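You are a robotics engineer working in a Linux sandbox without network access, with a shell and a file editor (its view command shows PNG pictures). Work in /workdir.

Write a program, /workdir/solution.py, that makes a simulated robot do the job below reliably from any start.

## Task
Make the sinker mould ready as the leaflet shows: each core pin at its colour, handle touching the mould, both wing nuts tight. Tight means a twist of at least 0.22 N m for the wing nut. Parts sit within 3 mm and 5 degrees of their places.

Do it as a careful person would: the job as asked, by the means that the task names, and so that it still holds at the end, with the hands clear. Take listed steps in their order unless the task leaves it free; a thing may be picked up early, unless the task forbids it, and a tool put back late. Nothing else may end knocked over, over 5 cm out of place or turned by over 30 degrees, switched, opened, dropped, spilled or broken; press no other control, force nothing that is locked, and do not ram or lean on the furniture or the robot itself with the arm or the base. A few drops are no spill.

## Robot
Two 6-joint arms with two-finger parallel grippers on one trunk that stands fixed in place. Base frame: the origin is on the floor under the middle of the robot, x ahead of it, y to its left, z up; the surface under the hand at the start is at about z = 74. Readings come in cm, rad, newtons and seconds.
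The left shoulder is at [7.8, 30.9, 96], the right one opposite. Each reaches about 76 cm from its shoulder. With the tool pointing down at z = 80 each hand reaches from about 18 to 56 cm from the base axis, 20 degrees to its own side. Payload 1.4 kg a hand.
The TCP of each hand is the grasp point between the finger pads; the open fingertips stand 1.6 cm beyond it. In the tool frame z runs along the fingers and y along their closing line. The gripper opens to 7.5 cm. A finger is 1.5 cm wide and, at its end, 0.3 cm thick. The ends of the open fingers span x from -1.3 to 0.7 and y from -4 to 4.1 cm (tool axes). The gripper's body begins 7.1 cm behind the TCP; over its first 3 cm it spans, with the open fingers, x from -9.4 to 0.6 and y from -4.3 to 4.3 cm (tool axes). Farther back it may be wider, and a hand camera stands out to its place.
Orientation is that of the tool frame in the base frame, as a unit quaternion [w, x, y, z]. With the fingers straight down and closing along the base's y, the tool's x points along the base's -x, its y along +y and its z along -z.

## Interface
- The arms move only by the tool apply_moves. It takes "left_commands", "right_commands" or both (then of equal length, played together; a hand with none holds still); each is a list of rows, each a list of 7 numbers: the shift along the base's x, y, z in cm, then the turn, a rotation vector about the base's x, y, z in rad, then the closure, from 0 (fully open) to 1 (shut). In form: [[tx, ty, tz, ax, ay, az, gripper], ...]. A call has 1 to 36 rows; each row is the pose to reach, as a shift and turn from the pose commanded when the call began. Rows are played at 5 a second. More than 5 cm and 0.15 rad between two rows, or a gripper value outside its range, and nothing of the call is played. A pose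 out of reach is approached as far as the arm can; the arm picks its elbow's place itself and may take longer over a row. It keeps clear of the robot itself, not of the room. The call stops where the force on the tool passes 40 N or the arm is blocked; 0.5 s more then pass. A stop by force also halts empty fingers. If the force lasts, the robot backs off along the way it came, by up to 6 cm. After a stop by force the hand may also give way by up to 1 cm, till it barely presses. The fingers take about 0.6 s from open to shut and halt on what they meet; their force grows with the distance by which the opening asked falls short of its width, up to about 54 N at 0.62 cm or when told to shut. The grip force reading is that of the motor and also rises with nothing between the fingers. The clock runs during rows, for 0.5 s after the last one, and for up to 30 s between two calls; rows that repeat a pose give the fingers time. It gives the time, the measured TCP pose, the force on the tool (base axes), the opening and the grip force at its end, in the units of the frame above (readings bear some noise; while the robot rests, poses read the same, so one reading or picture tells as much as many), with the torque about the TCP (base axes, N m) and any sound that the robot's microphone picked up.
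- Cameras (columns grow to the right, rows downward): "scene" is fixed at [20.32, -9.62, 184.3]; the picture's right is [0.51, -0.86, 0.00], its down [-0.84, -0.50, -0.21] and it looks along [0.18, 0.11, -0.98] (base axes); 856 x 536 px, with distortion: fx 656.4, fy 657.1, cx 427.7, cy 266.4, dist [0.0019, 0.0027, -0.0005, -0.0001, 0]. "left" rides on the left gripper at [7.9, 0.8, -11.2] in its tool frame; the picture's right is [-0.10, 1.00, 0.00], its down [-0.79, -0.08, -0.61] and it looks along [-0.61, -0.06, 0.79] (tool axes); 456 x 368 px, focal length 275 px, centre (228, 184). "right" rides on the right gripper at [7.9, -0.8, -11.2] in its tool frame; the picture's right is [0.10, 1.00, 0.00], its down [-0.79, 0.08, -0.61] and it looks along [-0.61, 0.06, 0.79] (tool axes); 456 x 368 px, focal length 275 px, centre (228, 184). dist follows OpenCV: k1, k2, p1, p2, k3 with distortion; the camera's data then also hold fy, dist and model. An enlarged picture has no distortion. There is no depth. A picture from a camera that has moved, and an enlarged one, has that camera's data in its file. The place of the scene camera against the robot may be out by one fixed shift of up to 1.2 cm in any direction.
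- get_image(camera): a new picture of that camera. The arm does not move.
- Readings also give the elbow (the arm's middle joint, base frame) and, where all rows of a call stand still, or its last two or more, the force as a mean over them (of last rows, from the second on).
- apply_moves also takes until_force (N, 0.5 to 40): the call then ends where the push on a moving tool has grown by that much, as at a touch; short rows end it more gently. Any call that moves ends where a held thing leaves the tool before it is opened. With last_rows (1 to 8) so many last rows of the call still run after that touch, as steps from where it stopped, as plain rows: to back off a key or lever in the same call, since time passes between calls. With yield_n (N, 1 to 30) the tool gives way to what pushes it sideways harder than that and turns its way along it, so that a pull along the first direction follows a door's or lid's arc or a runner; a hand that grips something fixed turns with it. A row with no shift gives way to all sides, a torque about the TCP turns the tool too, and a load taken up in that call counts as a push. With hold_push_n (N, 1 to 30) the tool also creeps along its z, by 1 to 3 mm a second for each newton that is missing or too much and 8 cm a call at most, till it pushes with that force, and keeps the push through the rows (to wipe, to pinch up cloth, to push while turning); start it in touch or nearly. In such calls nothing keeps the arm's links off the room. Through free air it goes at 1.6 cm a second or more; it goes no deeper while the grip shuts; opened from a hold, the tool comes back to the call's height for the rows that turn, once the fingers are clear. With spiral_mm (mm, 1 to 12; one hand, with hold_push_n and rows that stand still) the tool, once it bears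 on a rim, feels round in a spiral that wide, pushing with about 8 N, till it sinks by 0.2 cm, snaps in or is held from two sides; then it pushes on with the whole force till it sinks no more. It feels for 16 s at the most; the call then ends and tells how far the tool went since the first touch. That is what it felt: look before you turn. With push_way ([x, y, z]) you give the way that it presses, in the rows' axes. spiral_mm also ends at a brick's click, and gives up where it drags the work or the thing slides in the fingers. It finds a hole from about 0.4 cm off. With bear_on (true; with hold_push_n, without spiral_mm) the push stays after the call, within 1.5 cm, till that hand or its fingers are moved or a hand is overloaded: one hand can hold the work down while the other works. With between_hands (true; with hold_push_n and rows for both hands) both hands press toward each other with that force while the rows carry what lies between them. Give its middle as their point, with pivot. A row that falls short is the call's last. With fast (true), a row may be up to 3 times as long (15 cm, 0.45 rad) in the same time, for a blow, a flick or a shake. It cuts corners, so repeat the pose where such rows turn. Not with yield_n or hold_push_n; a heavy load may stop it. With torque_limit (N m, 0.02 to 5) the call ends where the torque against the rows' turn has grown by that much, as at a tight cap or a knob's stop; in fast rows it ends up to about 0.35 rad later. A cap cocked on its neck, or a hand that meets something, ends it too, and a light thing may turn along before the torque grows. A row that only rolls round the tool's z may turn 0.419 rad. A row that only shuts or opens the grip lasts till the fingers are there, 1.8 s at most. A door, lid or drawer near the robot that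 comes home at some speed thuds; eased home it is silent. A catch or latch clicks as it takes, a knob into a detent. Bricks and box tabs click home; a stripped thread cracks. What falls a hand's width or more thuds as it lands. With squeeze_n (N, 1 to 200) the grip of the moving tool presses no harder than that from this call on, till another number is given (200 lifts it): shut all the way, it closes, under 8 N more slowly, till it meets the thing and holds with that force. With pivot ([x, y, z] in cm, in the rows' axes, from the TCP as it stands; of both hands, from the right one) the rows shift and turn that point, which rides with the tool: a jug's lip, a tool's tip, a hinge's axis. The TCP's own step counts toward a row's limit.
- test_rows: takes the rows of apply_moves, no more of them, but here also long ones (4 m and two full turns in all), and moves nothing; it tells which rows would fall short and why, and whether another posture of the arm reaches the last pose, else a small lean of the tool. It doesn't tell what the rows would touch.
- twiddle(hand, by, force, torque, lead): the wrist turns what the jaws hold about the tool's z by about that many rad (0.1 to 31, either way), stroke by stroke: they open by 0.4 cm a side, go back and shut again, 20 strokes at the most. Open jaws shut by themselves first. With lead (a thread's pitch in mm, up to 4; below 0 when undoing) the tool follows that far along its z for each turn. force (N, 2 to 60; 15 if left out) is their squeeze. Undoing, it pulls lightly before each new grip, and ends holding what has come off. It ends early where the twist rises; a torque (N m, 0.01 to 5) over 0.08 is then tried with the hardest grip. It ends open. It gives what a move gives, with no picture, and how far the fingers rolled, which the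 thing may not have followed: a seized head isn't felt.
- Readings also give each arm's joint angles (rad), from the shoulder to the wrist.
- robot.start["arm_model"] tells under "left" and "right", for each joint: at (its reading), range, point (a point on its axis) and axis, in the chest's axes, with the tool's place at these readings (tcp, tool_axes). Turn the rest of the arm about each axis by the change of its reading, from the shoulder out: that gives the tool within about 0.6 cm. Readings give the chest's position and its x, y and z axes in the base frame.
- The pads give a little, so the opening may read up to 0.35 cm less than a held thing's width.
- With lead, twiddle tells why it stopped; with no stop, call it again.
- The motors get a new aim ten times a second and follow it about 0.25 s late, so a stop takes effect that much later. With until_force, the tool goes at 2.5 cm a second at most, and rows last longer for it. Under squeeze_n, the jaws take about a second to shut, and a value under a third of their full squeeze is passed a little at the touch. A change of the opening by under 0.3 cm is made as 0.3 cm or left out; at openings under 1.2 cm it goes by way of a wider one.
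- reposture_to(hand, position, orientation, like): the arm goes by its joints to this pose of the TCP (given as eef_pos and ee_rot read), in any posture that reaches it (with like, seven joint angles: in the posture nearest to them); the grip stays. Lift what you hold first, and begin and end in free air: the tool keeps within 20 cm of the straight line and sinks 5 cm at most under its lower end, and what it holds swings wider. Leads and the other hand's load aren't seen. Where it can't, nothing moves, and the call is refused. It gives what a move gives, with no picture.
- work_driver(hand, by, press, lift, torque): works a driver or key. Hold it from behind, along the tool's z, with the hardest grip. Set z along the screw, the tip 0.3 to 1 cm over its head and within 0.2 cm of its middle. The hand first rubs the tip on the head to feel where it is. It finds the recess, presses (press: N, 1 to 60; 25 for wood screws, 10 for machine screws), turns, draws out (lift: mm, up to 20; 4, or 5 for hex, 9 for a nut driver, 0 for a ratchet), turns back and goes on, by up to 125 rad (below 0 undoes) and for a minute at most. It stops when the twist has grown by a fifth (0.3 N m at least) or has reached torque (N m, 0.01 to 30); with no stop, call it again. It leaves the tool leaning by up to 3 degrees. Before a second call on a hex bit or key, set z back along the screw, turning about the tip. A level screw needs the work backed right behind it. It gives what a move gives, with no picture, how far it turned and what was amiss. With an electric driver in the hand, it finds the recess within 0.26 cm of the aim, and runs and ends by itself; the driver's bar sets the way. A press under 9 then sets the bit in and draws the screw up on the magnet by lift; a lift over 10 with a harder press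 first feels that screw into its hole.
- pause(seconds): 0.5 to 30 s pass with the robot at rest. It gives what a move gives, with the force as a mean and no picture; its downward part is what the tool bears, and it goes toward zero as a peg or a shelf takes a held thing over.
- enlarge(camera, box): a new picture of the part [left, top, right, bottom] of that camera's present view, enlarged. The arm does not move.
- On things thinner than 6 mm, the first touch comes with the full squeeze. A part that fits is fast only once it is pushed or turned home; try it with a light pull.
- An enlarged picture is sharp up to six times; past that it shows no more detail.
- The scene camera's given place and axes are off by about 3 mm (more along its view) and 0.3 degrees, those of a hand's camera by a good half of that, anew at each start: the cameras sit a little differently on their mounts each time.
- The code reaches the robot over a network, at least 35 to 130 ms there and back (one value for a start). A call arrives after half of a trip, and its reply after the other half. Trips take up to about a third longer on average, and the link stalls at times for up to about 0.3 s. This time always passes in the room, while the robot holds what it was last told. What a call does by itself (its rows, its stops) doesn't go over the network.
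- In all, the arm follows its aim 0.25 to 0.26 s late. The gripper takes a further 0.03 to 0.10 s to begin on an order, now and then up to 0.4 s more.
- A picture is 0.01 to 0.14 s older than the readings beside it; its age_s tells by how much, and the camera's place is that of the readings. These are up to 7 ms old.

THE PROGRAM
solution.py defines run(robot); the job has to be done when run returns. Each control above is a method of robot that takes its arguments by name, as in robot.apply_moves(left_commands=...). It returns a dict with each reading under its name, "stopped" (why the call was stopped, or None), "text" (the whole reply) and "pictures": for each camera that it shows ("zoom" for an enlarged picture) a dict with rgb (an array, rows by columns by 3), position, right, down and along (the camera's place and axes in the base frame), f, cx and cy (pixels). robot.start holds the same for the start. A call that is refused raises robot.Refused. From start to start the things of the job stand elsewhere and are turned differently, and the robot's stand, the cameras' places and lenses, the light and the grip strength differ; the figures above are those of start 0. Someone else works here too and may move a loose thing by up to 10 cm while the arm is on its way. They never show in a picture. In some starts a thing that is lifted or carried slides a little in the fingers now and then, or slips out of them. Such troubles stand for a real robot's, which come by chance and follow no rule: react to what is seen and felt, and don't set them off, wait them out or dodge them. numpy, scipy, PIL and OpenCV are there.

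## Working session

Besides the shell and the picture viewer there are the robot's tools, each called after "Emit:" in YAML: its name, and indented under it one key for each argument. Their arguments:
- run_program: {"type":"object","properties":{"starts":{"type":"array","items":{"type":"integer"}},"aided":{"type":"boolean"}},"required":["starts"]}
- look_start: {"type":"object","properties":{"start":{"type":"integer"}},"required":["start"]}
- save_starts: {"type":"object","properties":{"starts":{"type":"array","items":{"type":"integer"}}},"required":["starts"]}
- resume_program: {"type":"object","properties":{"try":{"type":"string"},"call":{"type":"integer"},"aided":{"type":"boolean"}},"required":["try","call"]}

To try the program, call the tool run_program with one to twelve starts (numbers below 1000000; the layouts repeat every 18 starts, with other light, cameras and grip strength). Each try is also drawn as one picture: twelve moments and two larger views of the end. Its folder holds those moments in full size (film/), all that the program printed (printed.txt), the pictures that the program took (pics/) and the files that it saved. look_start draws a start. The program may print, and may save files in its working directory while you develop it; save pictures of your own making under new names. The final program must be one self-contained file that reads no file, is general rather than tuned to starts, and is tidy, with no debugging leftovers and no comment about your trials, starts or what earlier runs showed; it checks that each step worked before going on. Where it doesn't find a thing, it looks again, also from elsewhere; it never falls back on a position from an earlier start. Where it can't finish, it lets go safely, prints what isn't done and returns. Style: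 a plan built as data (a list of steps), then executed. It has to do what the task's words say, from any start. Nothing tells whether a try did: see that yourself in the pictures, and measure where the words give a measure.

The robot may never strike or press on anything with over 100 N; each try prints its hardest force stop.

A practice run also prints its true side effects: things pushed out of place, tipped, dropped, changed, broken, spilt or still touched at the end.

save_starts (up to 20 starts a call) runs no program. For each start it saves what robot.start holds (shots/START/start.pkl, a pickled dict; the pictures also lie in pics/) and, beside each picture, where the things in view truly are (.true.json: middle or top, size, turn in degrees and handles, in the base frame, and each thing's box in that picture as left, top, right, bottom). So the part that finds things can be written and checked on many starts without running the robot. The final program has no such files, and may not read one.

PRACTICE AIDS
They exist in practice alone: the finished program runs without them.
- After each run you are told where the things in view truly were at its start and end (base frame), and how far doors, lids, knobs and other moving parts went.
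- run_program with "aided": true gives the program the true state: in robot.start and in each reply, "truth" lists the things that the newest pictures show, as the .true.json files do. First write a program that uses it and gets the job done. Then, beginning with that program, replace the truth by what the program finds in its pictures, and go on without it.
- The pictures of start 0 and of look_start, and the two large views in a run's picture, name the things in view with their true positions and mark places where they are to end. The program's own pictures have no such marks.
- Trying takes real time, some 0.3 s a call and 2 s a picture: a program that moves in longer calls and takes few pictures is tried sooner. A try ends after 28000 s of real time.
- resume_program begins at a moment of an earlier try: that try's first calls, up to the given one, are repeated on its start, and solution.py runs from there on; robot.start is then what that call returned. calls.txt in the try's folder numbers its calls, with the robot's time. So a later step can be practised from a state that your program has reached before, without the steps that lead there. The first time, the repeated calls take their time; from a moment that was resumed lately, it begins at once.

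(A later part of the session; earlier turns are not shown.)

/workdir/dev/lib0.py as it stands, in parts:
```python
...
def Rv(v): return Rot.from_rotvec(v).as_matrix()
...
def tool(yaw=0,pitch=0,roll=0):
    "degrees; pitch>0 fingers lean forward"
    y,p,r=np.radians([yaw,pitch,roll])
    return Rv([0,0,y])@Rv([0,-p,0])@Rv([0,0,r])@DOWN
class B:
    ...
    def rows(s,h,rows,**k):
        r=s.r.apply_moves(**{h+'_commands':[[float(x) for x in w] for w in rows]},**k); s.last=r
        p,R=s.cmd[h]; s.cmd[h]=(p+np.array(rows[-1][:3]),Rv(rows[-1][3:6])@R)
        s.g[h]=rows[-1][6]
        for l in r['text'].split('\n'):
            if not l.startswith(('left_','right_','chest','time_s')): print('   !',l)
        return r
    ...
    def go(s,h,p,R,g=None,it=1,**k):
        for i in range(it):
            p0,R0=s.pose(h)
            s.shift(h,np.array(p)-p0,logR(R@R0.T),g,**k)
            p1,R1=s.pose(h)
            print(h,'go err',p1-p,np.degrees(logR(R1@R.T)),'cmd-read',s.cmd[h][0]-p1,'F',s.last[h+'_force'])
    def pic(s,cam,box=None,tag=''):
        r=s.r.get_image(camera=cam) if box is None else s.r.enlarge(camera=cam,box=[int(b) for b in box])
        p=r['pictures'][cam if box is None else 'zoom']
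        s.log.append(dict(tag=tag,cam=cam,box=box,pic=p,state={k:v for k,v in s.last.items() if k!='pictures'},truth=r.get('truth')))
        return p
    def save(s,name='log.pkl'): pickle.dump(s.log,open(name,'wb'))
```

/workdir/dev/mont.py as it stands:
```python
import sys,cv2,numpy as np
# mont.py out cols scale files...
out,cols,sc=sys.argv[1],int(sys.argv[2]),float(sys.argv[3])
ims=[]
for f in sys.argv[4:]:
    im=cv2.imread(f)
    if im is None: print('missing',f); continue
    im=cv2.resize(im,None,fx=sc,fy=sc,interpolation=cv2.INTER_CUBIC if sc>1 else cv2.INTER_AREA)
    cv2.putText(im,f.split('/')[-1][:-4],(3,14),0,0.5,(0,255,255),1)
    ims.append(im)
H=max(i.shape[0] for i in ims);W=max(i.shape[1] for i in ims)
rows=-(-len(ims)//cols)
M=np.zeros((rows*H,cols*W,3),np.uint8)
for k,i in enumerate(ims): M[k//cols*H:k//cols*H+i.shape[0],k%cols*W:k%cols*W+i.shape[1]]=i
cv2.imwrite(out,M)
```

View /tmp/m.png

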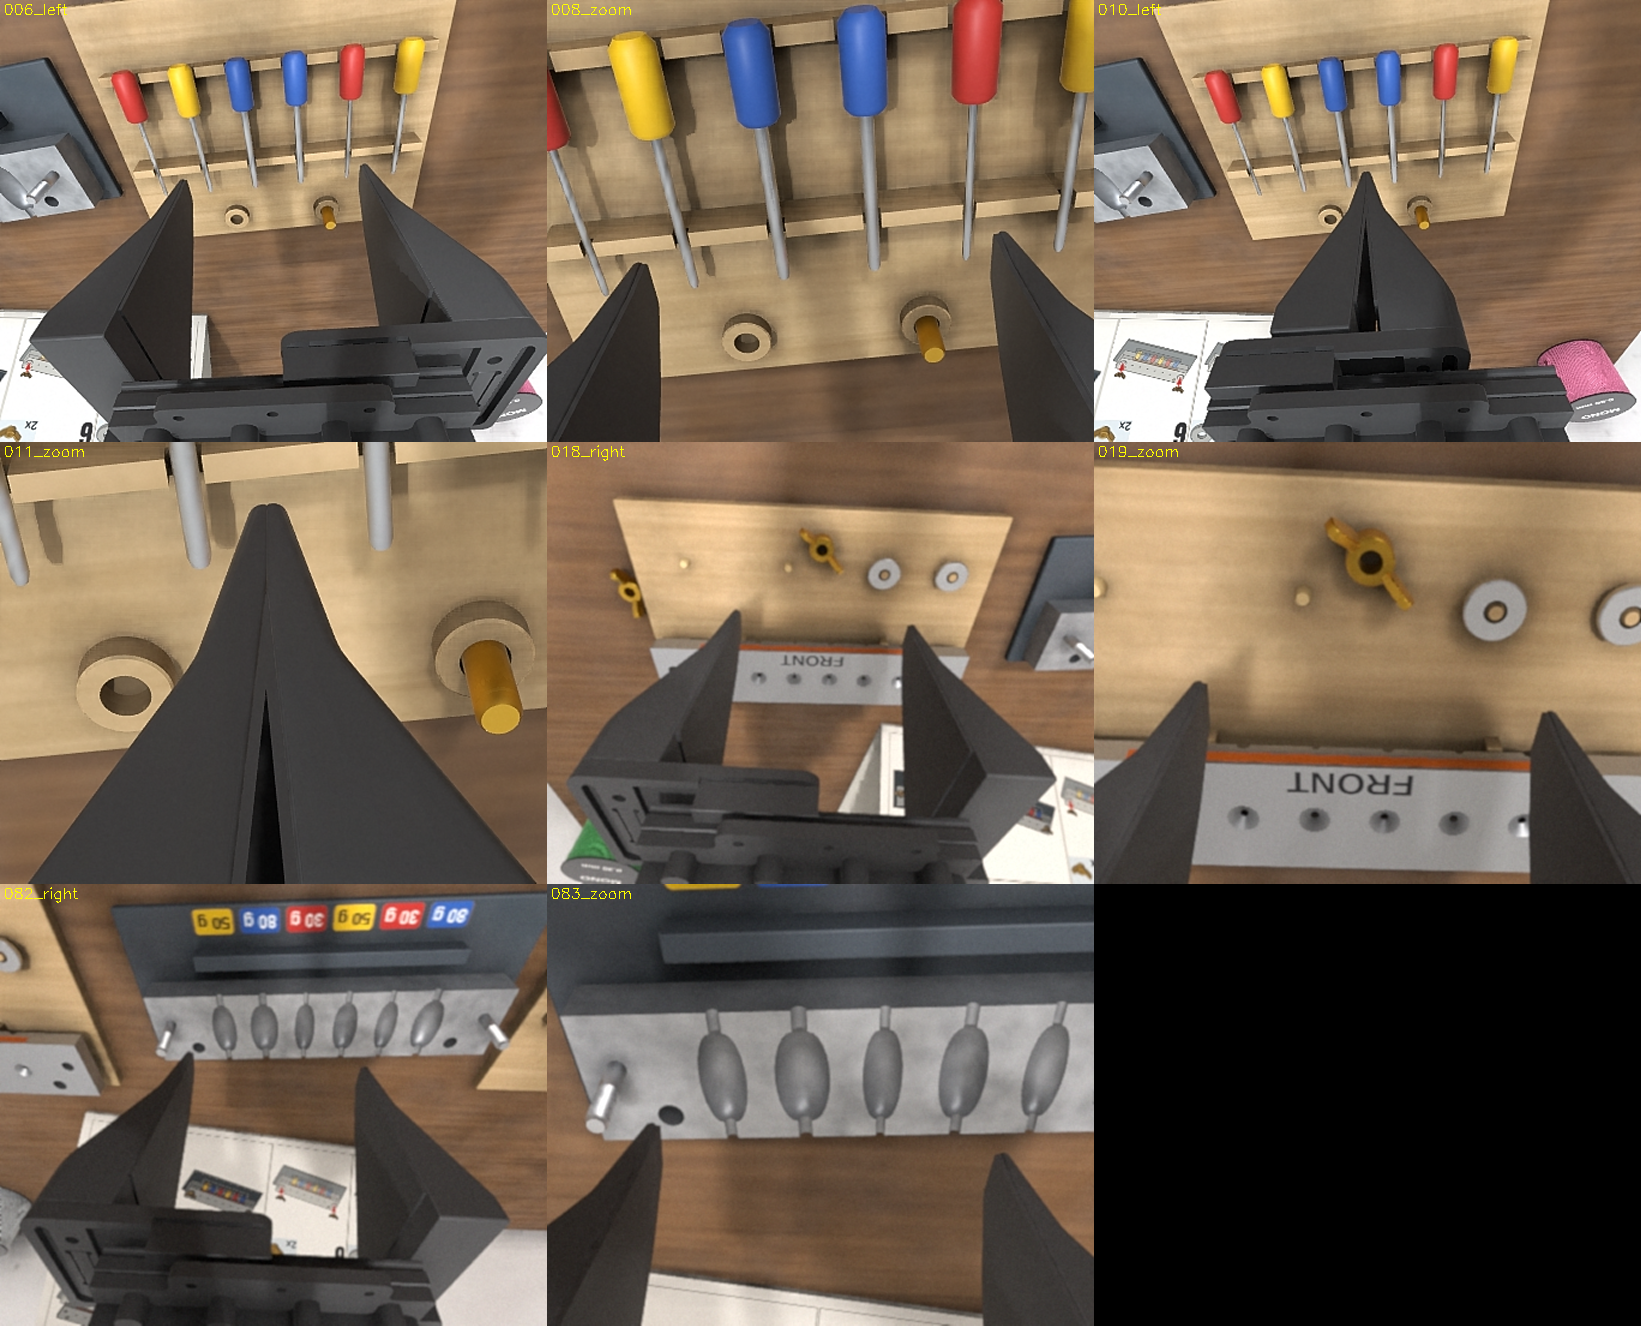

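```bash
cd /workdir; sed -i "s/if not l.startswith(('left_','right_','chest','time_s'))/if not l.startswith(('left_','right_','chest','time_s','left joints','right joints'))/" dev/lib0.py
cat >> dev/lib0.py <<'E'
def proj(p,X):
    d=np.asarray(X,float)-p['position']
    z=d@p['along']
    return np.stack([p['cx']+p['f']*(d@p['right'])/z,p['cy']+p['f']*(d@p['down'])/z],-1)
E
cat > solution.py <<'E'
import sys,os; sys.path.insert(0,'/workdir/dev')
from lib0 import *
def run(robot):
    b=B(robot)
    b.go('left',[12,55,100],tool(70))
    b.go('right',[12,-55,100],tool(-70))
    p=b.pic('scene'); T=b.log[-1]['truth']
    def zoom(c,tag,w=143,h=90):
        u=proj(p,c)
        u=np.clip(u,[w/2,h/2],[856-w/2,536-h/2])
        b.pic('scene',[u[0]-w/2,u[1]-h/2,u[0]+w/2,u[1]+h/2],tag)
    for t in T:
        c=np.array(t['centre']);a=np.radians(t['yaw']);e=np.array([np.cos(a),np.sin(a),0])
        if t['name'] in('sinker mould','mould top','pin board','clamp board'):
            zoom(c,t['name'],220,138); zoom(c+7*e,t['name']); zoom(c-7*e,t['name'])
        if t['name'] in('wing nut',): zoom(c,t['name'])
    for i,l in enumerate(b.log): print(i,l['tag'])
    b.save()
E
```

```text
(no output)
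```

Emit:
run_program:
  starts: [14,2,7,8,13]
  aided: true

```text
start 14: the program ran to its end; ended at 7 s after 11 calls; force stops 0; side effects: none; picture: runs/004_start14/film.png
truly, at the start (base frame, cm): sinker mould middle [48.4, -4.5, 77.1], turned -85.0 degrees; blue core pin middle [46.8, 25.4, 76.8], turned -89.0 degrees; red core pin middle [46.7, 29.0, 76.8], turned -89.0 degrees; yellow core pin middle [46.7, 32.6, 76.8], turned -89.0 degrees; red core pin middle [47.0, 14.6, 76.8], turned -89.0 degrees; blue core pin middle [46.9, 21.8, 76.8], turned -89.0 degrees; yellow core pin middle [47.0, 18.2, 76.8], turned -89.0 degrees; brass dowel middle [55.3, 27.7, 76.6], turned 91.0 degrees; brass dowel middle [37.2, 3.1, 75.4], turned 25.0 degrees; mould top middle [55.9, -36.2, 76.9], turned -89.0 degrees; thick washer middle [46.7, -26.3, 76.1], turned 91.0 degrees; thick washer middle [46.8, -31.3, 76.1], turned 91.0 degrees; wing nut middle [45.3, -35.9, 76.2], turned 48.0 degrees; wing nut middle [49.8, -50.7, 75.0], turned -167.0 degrees; pin board middle [48.2, 23.6, 75.5], turned -89.0 degrees; clamp board middle [51.4, -36.2, 75.2], turned -89.0 degrees
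truly, at the end (base frame, cm): sinker mould middle [48.4, -4.5, 77.1], turned -85.0 degrees; blue core pin middle [46.8, 25.4, 76.8], turned -89.0 degrees; red core pin middle [46.7, 29.0, 76.8], turned -89.0 degrees; yellow core pin middle [46.7, 32.6, 76.8], turned -89.0 degrees; red core pin middle [47.0, 14.6, 76.8], turned -89.0 degrees; blue core pin middle [46.9, 21.8, 76.8], turned -89.0 degrees; yellow core pin middle [47.0, 18.2, 76.8], turned -89.0 degrees; brass dowel middle [55.3, 27.7, 76.6], turned 91.0 degrees; brass dowel middle [37.2, 3.1, 75.4], turned 25.0 degrees; mould top middle [55.9, -36.2, 76.9], turned -89.0 degrees; thick washer middle [46.7, -26.3, 76.1], turned 91.0 degrees; thick washer middle [46.8, -31.3, 76.1], turned 91.0 degrees; wing nut middle [45.3, -35.9, 76.2], turned 48.0 degrees; wing nut middle [49.8, -50.7, 75.0], turned -167.0 degrees
left go err [-0.15 -0.08 -0.14] [ 0.817  0.432 -1.762] cmd-read [0.15 0.08 0.14] F [-1.5, -6.2, -4.2]
right go err [-0.21  0.27 -0.28] [-0.526  0.648  1.762] cmd-read [ 0.21 -0.26  0.27] F [0.3, 5.7, -5.0]
0 
1 sinker mould
2 sinker mould
3 sinker mould
4 mould top
5 mould top
6 mould top
7 wing nut
8 wing nut

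start 2: the program ran to its end; ended at 7 s after 11 calls; force stops 0; side effects: none; picture: runs/004_start2/film.png
truly, at the start (base frame, cm): sinker mould middle [49.4, -6.0, 77.1], turned -94.0 degrees; blue core pin middle [50.8, 29.3, 76.8], turned -89.0 degrees; red core pin middle [50.7, 32.9, 76.8], turned -89.0 degrees; yellow core pin middle [50.7, 36.5, 76.8], turned -89.0 degrees; red core pin middle [51.0, 18.5, 76.8], turned -89.0 degrees; blue core pin middle [50.9, 25.7, 76.8], turned -89.0 degrees; yellow core pin middle [51.0, 22.1, 76.8], turned -89.0 degrees; brass dowel middle [59.3, 31.6, 76.6], turned 91.0 degrees; brass dowel middle [37.8, 8.3, 75.4], turned -82.0 degrees; mould top middle [53.6, -36.1, 76.9], turned -79.0 degrees; thick washer middle [42.8, -28.0, 76.1], turned 101.0 degrees; thick washer middle [43.8, -32.9, 76.1], turned 101.0 degrees; wing nut middle [45.1, -39.8, 76.2], turned -79.0 degrees; wing nut middle [41.7, -49.1, 75.3], turned 164.0 degrees; pin board middle [52.1, 27.5, 75.5], turned -89.0 degrees; clamp board middle [49.2, -37.0, 75.2], turned -79.0 degrees
truly, at the end (base frame, cm): sinker mould middle [49.4, -6.0, 77.1], turned -94.0 degrees; blue core pin middle [50.8, 29.3, 76.8], turned -89.0 degrees; red core pin middle [50.7, 32.9, 76.8], turned -89.0 degrees; yellow core pin middle [50.7, 36.5, 76.8], turned -89.0 degrees; red core pin middle [51.0, 18.5, 76.8], turned -89.0 degrees; blue core pin middle [50.9, 25.7, 76.8], turned -89.0 degrees; yellow core pin middle [51.0, 22.1, 76.8], turned -89.0 degrees; brass dowel middle [59.3, 31.6, 76.6], turned 91.0 degrees; brass dowel middle [37.8, 8.3, 75.4], turned -82.0 degrees; mould top middle [53.6, -36.1, 76.9], turned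 -79.0 degrees; thick washer middle [42.8, -28.0, 76.1], turned 101.0 degrees; thick washer middle [43.8, -32.9, 76.1], turned 101.0 degrees; wing nut middle [45.1, -39.8, 76.2], turned -79.0 degrees; wing nut middle [41.7, -49.1, 75.3], turned 164.0 degrees
left go err [-0.54 -0.21 -0.21] [ 0.366  0.676 -1.603] cmd-read [0.54 0.21 0.21] F [-2.6, -6.3, -4.2]
right go err [ 0.05  0.85 -0.27] [0.648 0.525 0.11 ] cmd-read [-0.05 -0.84  0.27] F [-0.7, 6.2, -3.9]
0 
1 sinker mould
2 sinker mould
3 sinker mould
4 mould top
5 mould top
6 mould top
7 wing nut
8 wing nut

start 7: the program ran to its end; ended at 8 s after 11 calls; force stops 0; side effects: none; picture: runs/004_start7/film.png
truly, at the start (base frame, cm): sinker mould middle [49.8, -0.6, 77.1], turned -83.0 degrees; blue core pin middle [57.3, 35.3, 76.8], turned -94.0 degrees; red core pin middle [57.5, 38.9, 76.8], turned -94.0 degrees; yellow core pin middle [57.8, 42.5, 76.8], turned -94.0 degrees; red core pin middle [56.6, 24.6, 76.8], turned -94.0 degrees; blue core pin middle [57.1, 31.7, 76.8], turned -94.0 degrees; yellow core pin middle [56.8, 28.2, 76.8], turned -94.0 degrees; brass dowel middle [65.9, 36.9, 76.6], turned 86.0 degrees; brass dowel middle [62.4, 45.1, 76.6], turned -152.0 degrees; mould top middle [61.6, -33.3, 76.9], turned -86.0 degrees; thick washer middle [51.9, -23.9, 76.1], turned 94.0 degrees; thick washer middle [52.3, -28.9, 76.1], turned 94.0 degrees; wing nut middle [42.9, -33.9, 75.0], turned -44.0 degrees; wing nut middle [51.7, -41.3, 76.2], turned 143.0 degrees; clamp board middle [57.1, -33.6, 75.2], turned -86.0 degrees; pin board middle [58.5, 33.4, 75.5], turned -94.0 degrees
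truly, at the end (base frame, cm): sinker mould middle [49.8, -0.6, 77.1], turned -83.0 degrees; blue core pin middle [57.3, 35.3, 76.8], turned -94.0 degrees; red core pin middle [57.5, 38.9, 76.8], turned -94.0 degrees; yellow core pin middle [57.8, 42.5, 76.8], turned -94.0 degrees; red core pin middle [56.6, 24.6, 76.8], turned -94.0 degrees; blue core pin middle [57.1, 31.7, 76.8], turned -94.0 degrees; yellow core pin middle [56.8, 28.2, 76.8], turned -94.0 degrees; brass dowel middle [65.9, 36.9, 76.6], turned 86.0 degrees; brass dowel middle [62.4, 45.1, 76.6], turned -152.0 degrees; mould top middle [61.6, -33.3, 76.9], turned -86.0 degrees; thick washer middle [51.9, -23.9, 76.1], turned 94.0 degrees; thick washer middle [52.3, -28.9, 76.1], turned 94.0 degrees; wing nut middle [42.9, -33.9, 75.0], turned -44.0 degrees; wing nut middle [51.7, -41.3, 76.2], turned 143.0 degrees
left go err [-0.25 -0.11 -0.19] [ 0.938  0.657 -1.349] cmd-read [0.25 0.11 0.19] F [-1.0, -7.5, -3.6]
right go err [ 0.21  0.15 -0.27] [-0.479 -0.084 -0.463] cmd-read [-0.2  -0.17  0.27] F [-1.1, 5.9, -4.3]
0 
1 sinker mould
2 sinker mould
3 sinker mould
4 mould top
5 mould top
6 mould top
7 wing nut
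8 wing nut

start 8: the program ran to its end; ended at 8 s after 11 calls; force stops 0; side effects: none; picture: runs/004_start8/film.png
truly, at the start (base frame, cm): sinker mould middle [54.5, 4.5, 77.1], turned -93.0 degrees; blue core pin middle [53.5, 39.1, 76.8], turned -88.0 degrees; red core pin middle [53.4, 42.7, 76.8], turned -88.0 degrees; yellow core pin middle [53.3, 46.3, 76.8], turned -88.0 degrees; red core pin middle [53.8, 28.3, 76.8], turned -88.0 degrees; blue core pin middle [53.6, 35.5, 76.8], turned -88.0 degrees; yellow core pin middle [53.7, 31.9, 76.8], turned -88.0 degrees; brass dowel middle [61.9, 41.6, 76.6], turned 92.0 degrees; brass dowel middle [64.6, 9.2, 75.4], turned -52.0 degrees; mould top middle [56.1, -27.7, 76.9], turned -65.0 degrees; thick washer middle [43.7, -22.5, 76.1], turned 115.0 degrees; thick washer middle [45.9, -27.0, 76.1], turned 115.0 degrees; wing nut middle [47.5, -32.9, 76.2], turned -54.0 degrees; wing nut middle [52.3, -47.3, 74.8], turned -170.0 degrees; clamp board middle [52.1, -29.6, 75.2], turned -65.0 degrees; pin board middle [54.9, 37.4, 75.5], turned -88.0 degrees
truly, at the end (base frame, cm): sinker mould middle [54.5, 4.5, 77.1], turned -93.0 degrees; blue core pin middle [53.5, 39.1, 76.8], turned -88.0 degrees; red core pin middle [53.4, 42.7, 76.8], turned -88.0 degrees; yellow core pin middle [53.3, 46.3, 76.8], turned -88.0 degrees; red core pin middle [53.8, 28.3, 76.8], turned -88.0 degrees; blue core pin middle [53.6, 35.5, 76.8], turned -88.0 degrees; yellow core pin middle [53.7, 31.9, 76.8], turned -88.0 degrees; brass dowel middle [61.9, 41.6, 76.6], turned 92.0 degrees; brass dowel middle [64.6, 9.2, 75.4], turned -52.0 degrees; mould top middle [56.1, -27.7, 76.9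], turned -65.0 degrees; thick washer middle [43.7, -22.5, 76.1], turned 115.0 degrees; thick washer middle [45.9, -27.0, 76.1], turned 115.0 degrees; wing nut middle [47.5, -32.9, 76.2], turned -54.0 degrees; wing nut middle [52.3, -47.3, 74.8], turned -170.0 degrees
left go err [-0.17 -0.37 -0.08] [ 0.535  0.235 -1.443] cmd-read [0.17 0.37 0.08] F [-1.9, -7.0, -3.8]
right go err [-0.29  0.57  0.04] [ 0.366  0.723 -0.622] cmd-read [ 0.3  -0.59 -0.04] F [-1.3, 5.6, -3.9]
0 
1 sinker mould
2 sinker mould
3 sinker mould
4 mould top
5 mould top
6 mould top
7 wing nut
8 wing nut

start 13: the program ran to its end; ended at 7 s after 11 calls; force stops 0; side effects: none; picture: runs/004_start13/film.png
truly, at the start (base frame, cm): sinker mould middle [61.6, -11.3, 77.1], turned -88.0 degrees; blue core pin middle [59.8, 21.9, 76.8], turned -89.0 degrees; red core pin middle [59.7, 25.5, 76.8], turned -89.0 degrees; yellow core pin middle [59.6, 29.1, 76.8], turned -89.0 degrees; red core pin middle [60.0, 11.1, 76.8], turned -89.0 degrees; blue core pin middle [59.8, 18.3, 76.8], turned -89.0 degrees; yellow core pin middle [59.9, 14.7, 76.8], turned -89.0 degrees; brass dowel middle [68.2, 24.3, 76.6], turned 91.0 degrees; brass dowel middle [47.3, 14.0, 75.4], turned -101.0 degrees; mould top middle [65.7, -42.8, 76.9], turned -91.0 degrees; thick washer middle [56.9, -32.6, 76.1], turned 89.0 degrees; thick washer middle [56.8, -37.6, 76.1], turned 89.0 degrees; wing nut middle [48.8, -41.7, 75.0], turned -166.0 degrees; wing nut middle [52.8, -55.3, 76.2], turned -88.0 degrees; pin board middle [61.1, 20.1, 75.5], turned -89.0 degrees
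truly, at the end (base frame, cm): sinker mould middle [61.6, -11.3, 77.1], turned -88.0 degrees; blue core pin middle [59.8, 21.9, 76.8], turned -89.0 degrees; red core pin middle [59.7, 25.5, 76.8], turned -89.0 degrees; yellow core pin middle [59.6, 29.1, 76.8], turned -89.0 degrees; red core pin middle [60.0, 11.1, 76.8], turned -89.0 degrees; blue core pin middle [59.8, 18.3, 76.8], turned -89.0 degrees; yellow core pin middle [59.9, 14.7, 76.8], turned -89.0 degrees; brass dowel middle [68.2, 24.3, 76.6], turned 91.0 degrees; brass dowel middle [47.3, 14.0, 75.4], turned -101.0 degrees; mould top middle [65.7, -42.8, 76.9], turned -91.0 degrees; thick washer middle [56.9, -32.6, 76.1], turned 89.0 degrees; thick washer middle [56.8, -37.6, 76.1], turned 89.0 degrees; wing nut middle [48.8, -41.7, 75.0], turned -166.0 degrees; wing nut middle [52.8, -55.3, 76.2], turned -88.0 degrees
left go err [-0.16 -0.16 -0.21] [ 0.685  0.619 -1.508] cmd-read [0.16 0.16 0.21] F [-2.3, -6.2, -4.8]
right go err [-0.06  0.27 -0.16] [-0.432  0.582 -0.05 ] cmd-read [ 0.05 -0.27  0.16] F [-0.7, 5.2, -4.1]
0 
1 sinker mould
2 sinker mould
3 sinker mould
4 mould top
5 mould top
6 mould top
7 wing nut
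8 wing nut
```

```bash
cd /workdir/runs; python3 ../dev/mont.py /tmp/m.png 2 1 004_start14/pics/005_zoom.png 004_start14/pics/008_zoom.png 004_start2/pics/004_zoom.png 004_start2/pics/009_zoom.png 004_start7/pics/006_zoom.png 004_start13/pics/009_zoom.png; python3 - <<'E'
import cv2,numpy as np
ims=[]
for s in (14,2,7,8,13):
    for k in (10,11):
        im=cv2.imread(f'004_start{s}/pics/0{k}_zoom.png'); h,w=im.shape[:2]
        ims.append(cv2.resize(im[h//2-130:h//2+130,w//2-130:w//2+130],(320,320),interpolation=cv2.INTER_CUBIC))
cv2.imwrite('/tmp/n.png',np.vstack([np.hstack(ims[0::2]),np.hstack(ims[1::2])]))
E
```

```text
missing 004_start2/pics/004_zoom.png[ WARN:0@0.038] global loadsave.cpp:275 findDecoder imread_('004_start2/pics/004_zoom.png'): can't open/read file: check file path/integrity
```

View /tmp/m.png

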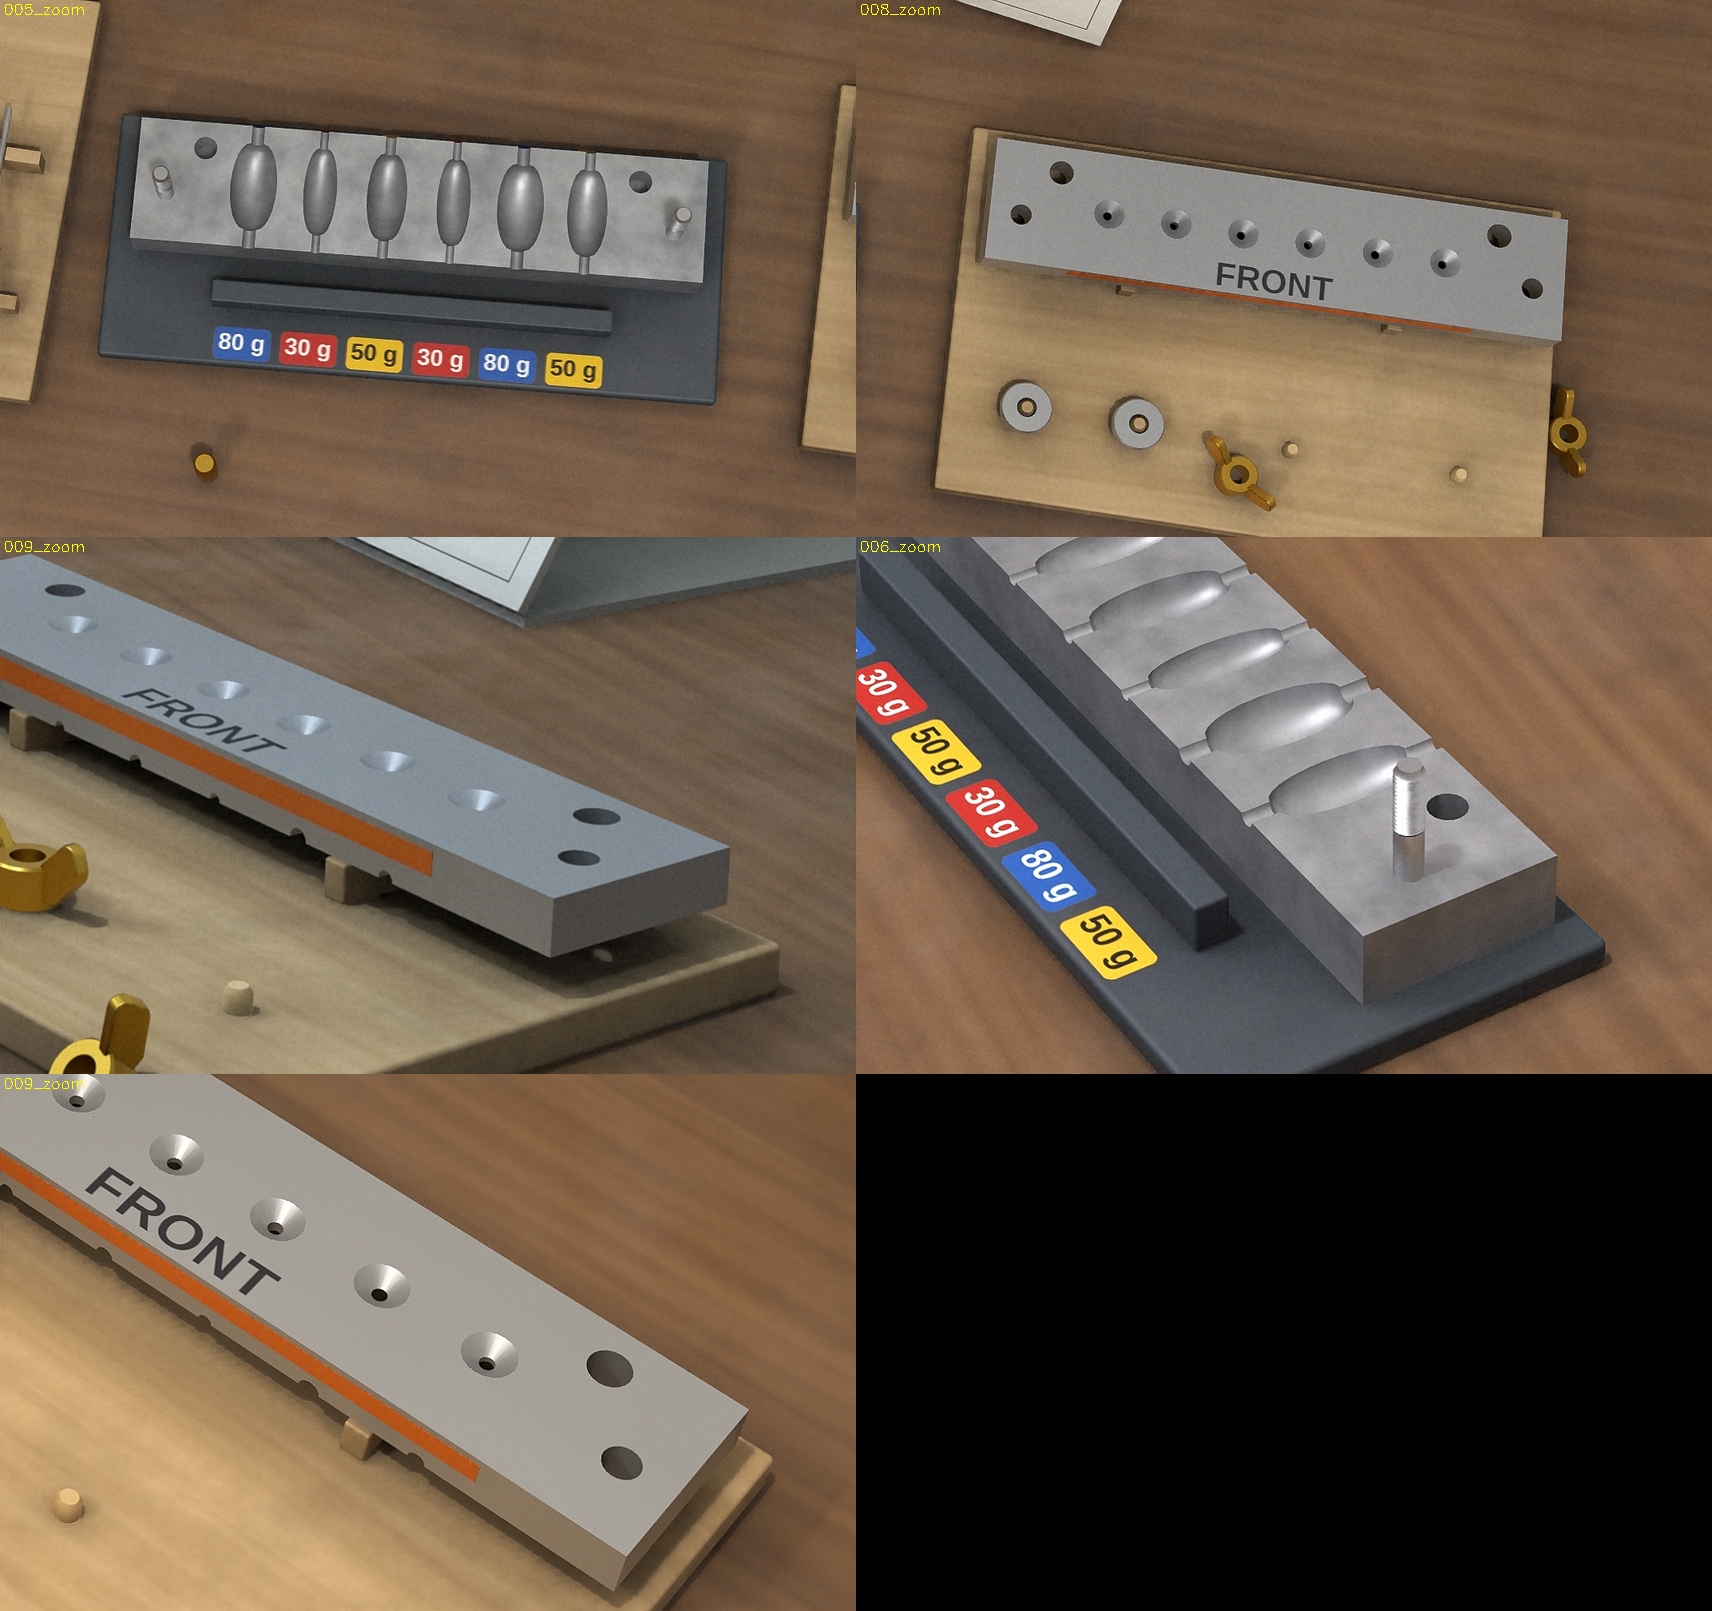

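View /tmp/n.png

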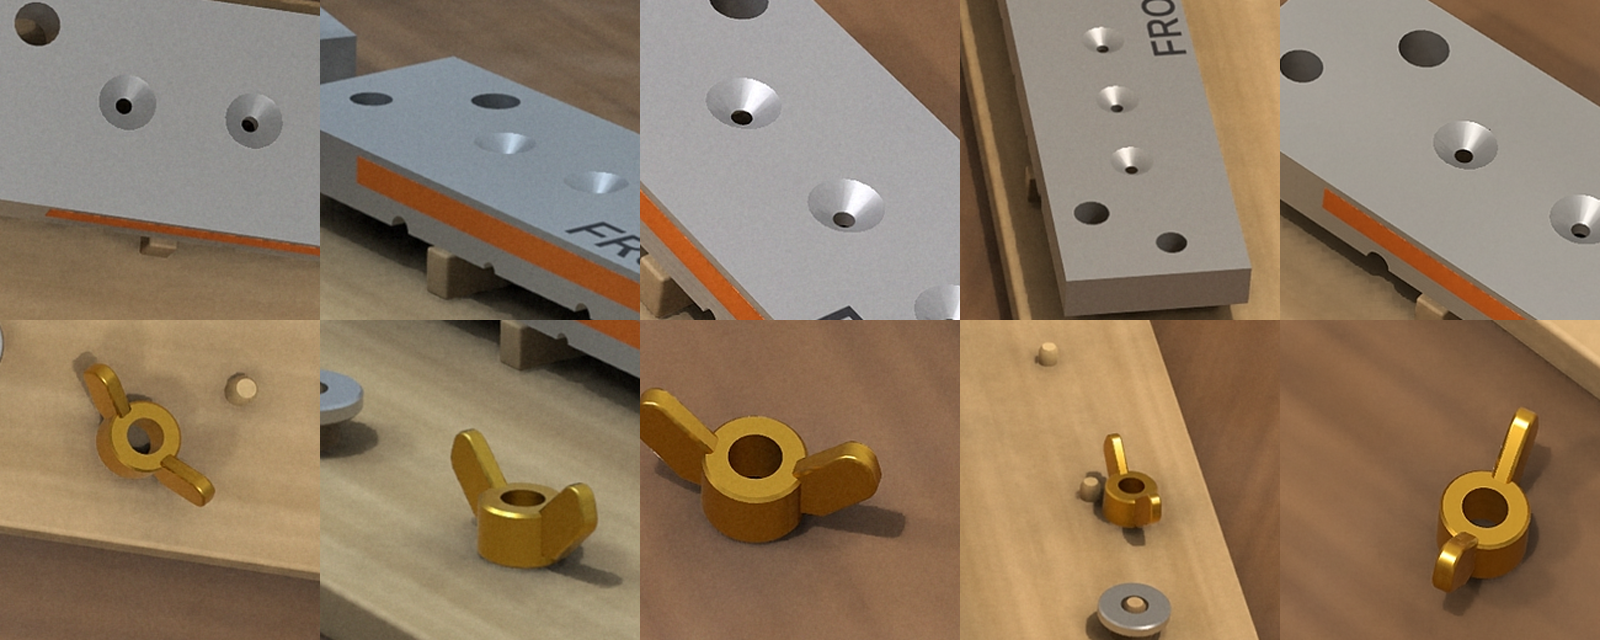

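```bash
cd /workdir
cat > dev/rect.py <<'E'
import sys; sys.path.insert(0,'/workdir/dev')
from lib0 import *
import cv2
def rect(l,name,z,xr,yr,sc=50,dx=0,dy=0,dyaw=0):
    t=[t for t in l['truth'] if t['name']==name][0]
    a=np.radians(t['yaw']+dyaw);R=Rv([0,0,a]);c=np.array([*t['centre'][:2],74])
    X,Y=np.meshgrid(np.arange(xr[0],xr[1],1/sc),np.arange(yr[1],yr[0],-1/sc))
    P=np.stack([X+dx,Y+dy,0*X+z],-1)@R.T+c
    u=proj(l['pic'],P).astype(np.float32)
    im=cv2.remap(l['pic']['rgb'][...,::-1].copy(),u[...,0],u[...,1],cv2.INTER_CUBIC)
    for x in range(int(xr[0]),int(xr[1])+1):
        for y in range(int(yr[0]),int(yr[1])+1):
            cv2.circle(im,(int((x-xr[0])*sc),int((yr[1]-y)*sc)),2 if x%5==0 or y%5==0 else 1,(0,255,0) if x%5==0 and y%5==0 else (0,255,255),-1)
    return im
if __name__=='__main__':
    L=pickle.load(open('runs/004_start14/log.pkl','rb'))
    for l in L: l['truth']=L[0]['truth']
    a=rect(L[1],'sinker mould',2.8,(-15,15),(-7,7));b=rect(L[4],'mould top',3.6,(-15,15),(-4,4))
    cv2.imwrite('/tmp/m.png',np.vstack([a,b]))
E
python3 dev/rect.py
```

```text
(no output)
```

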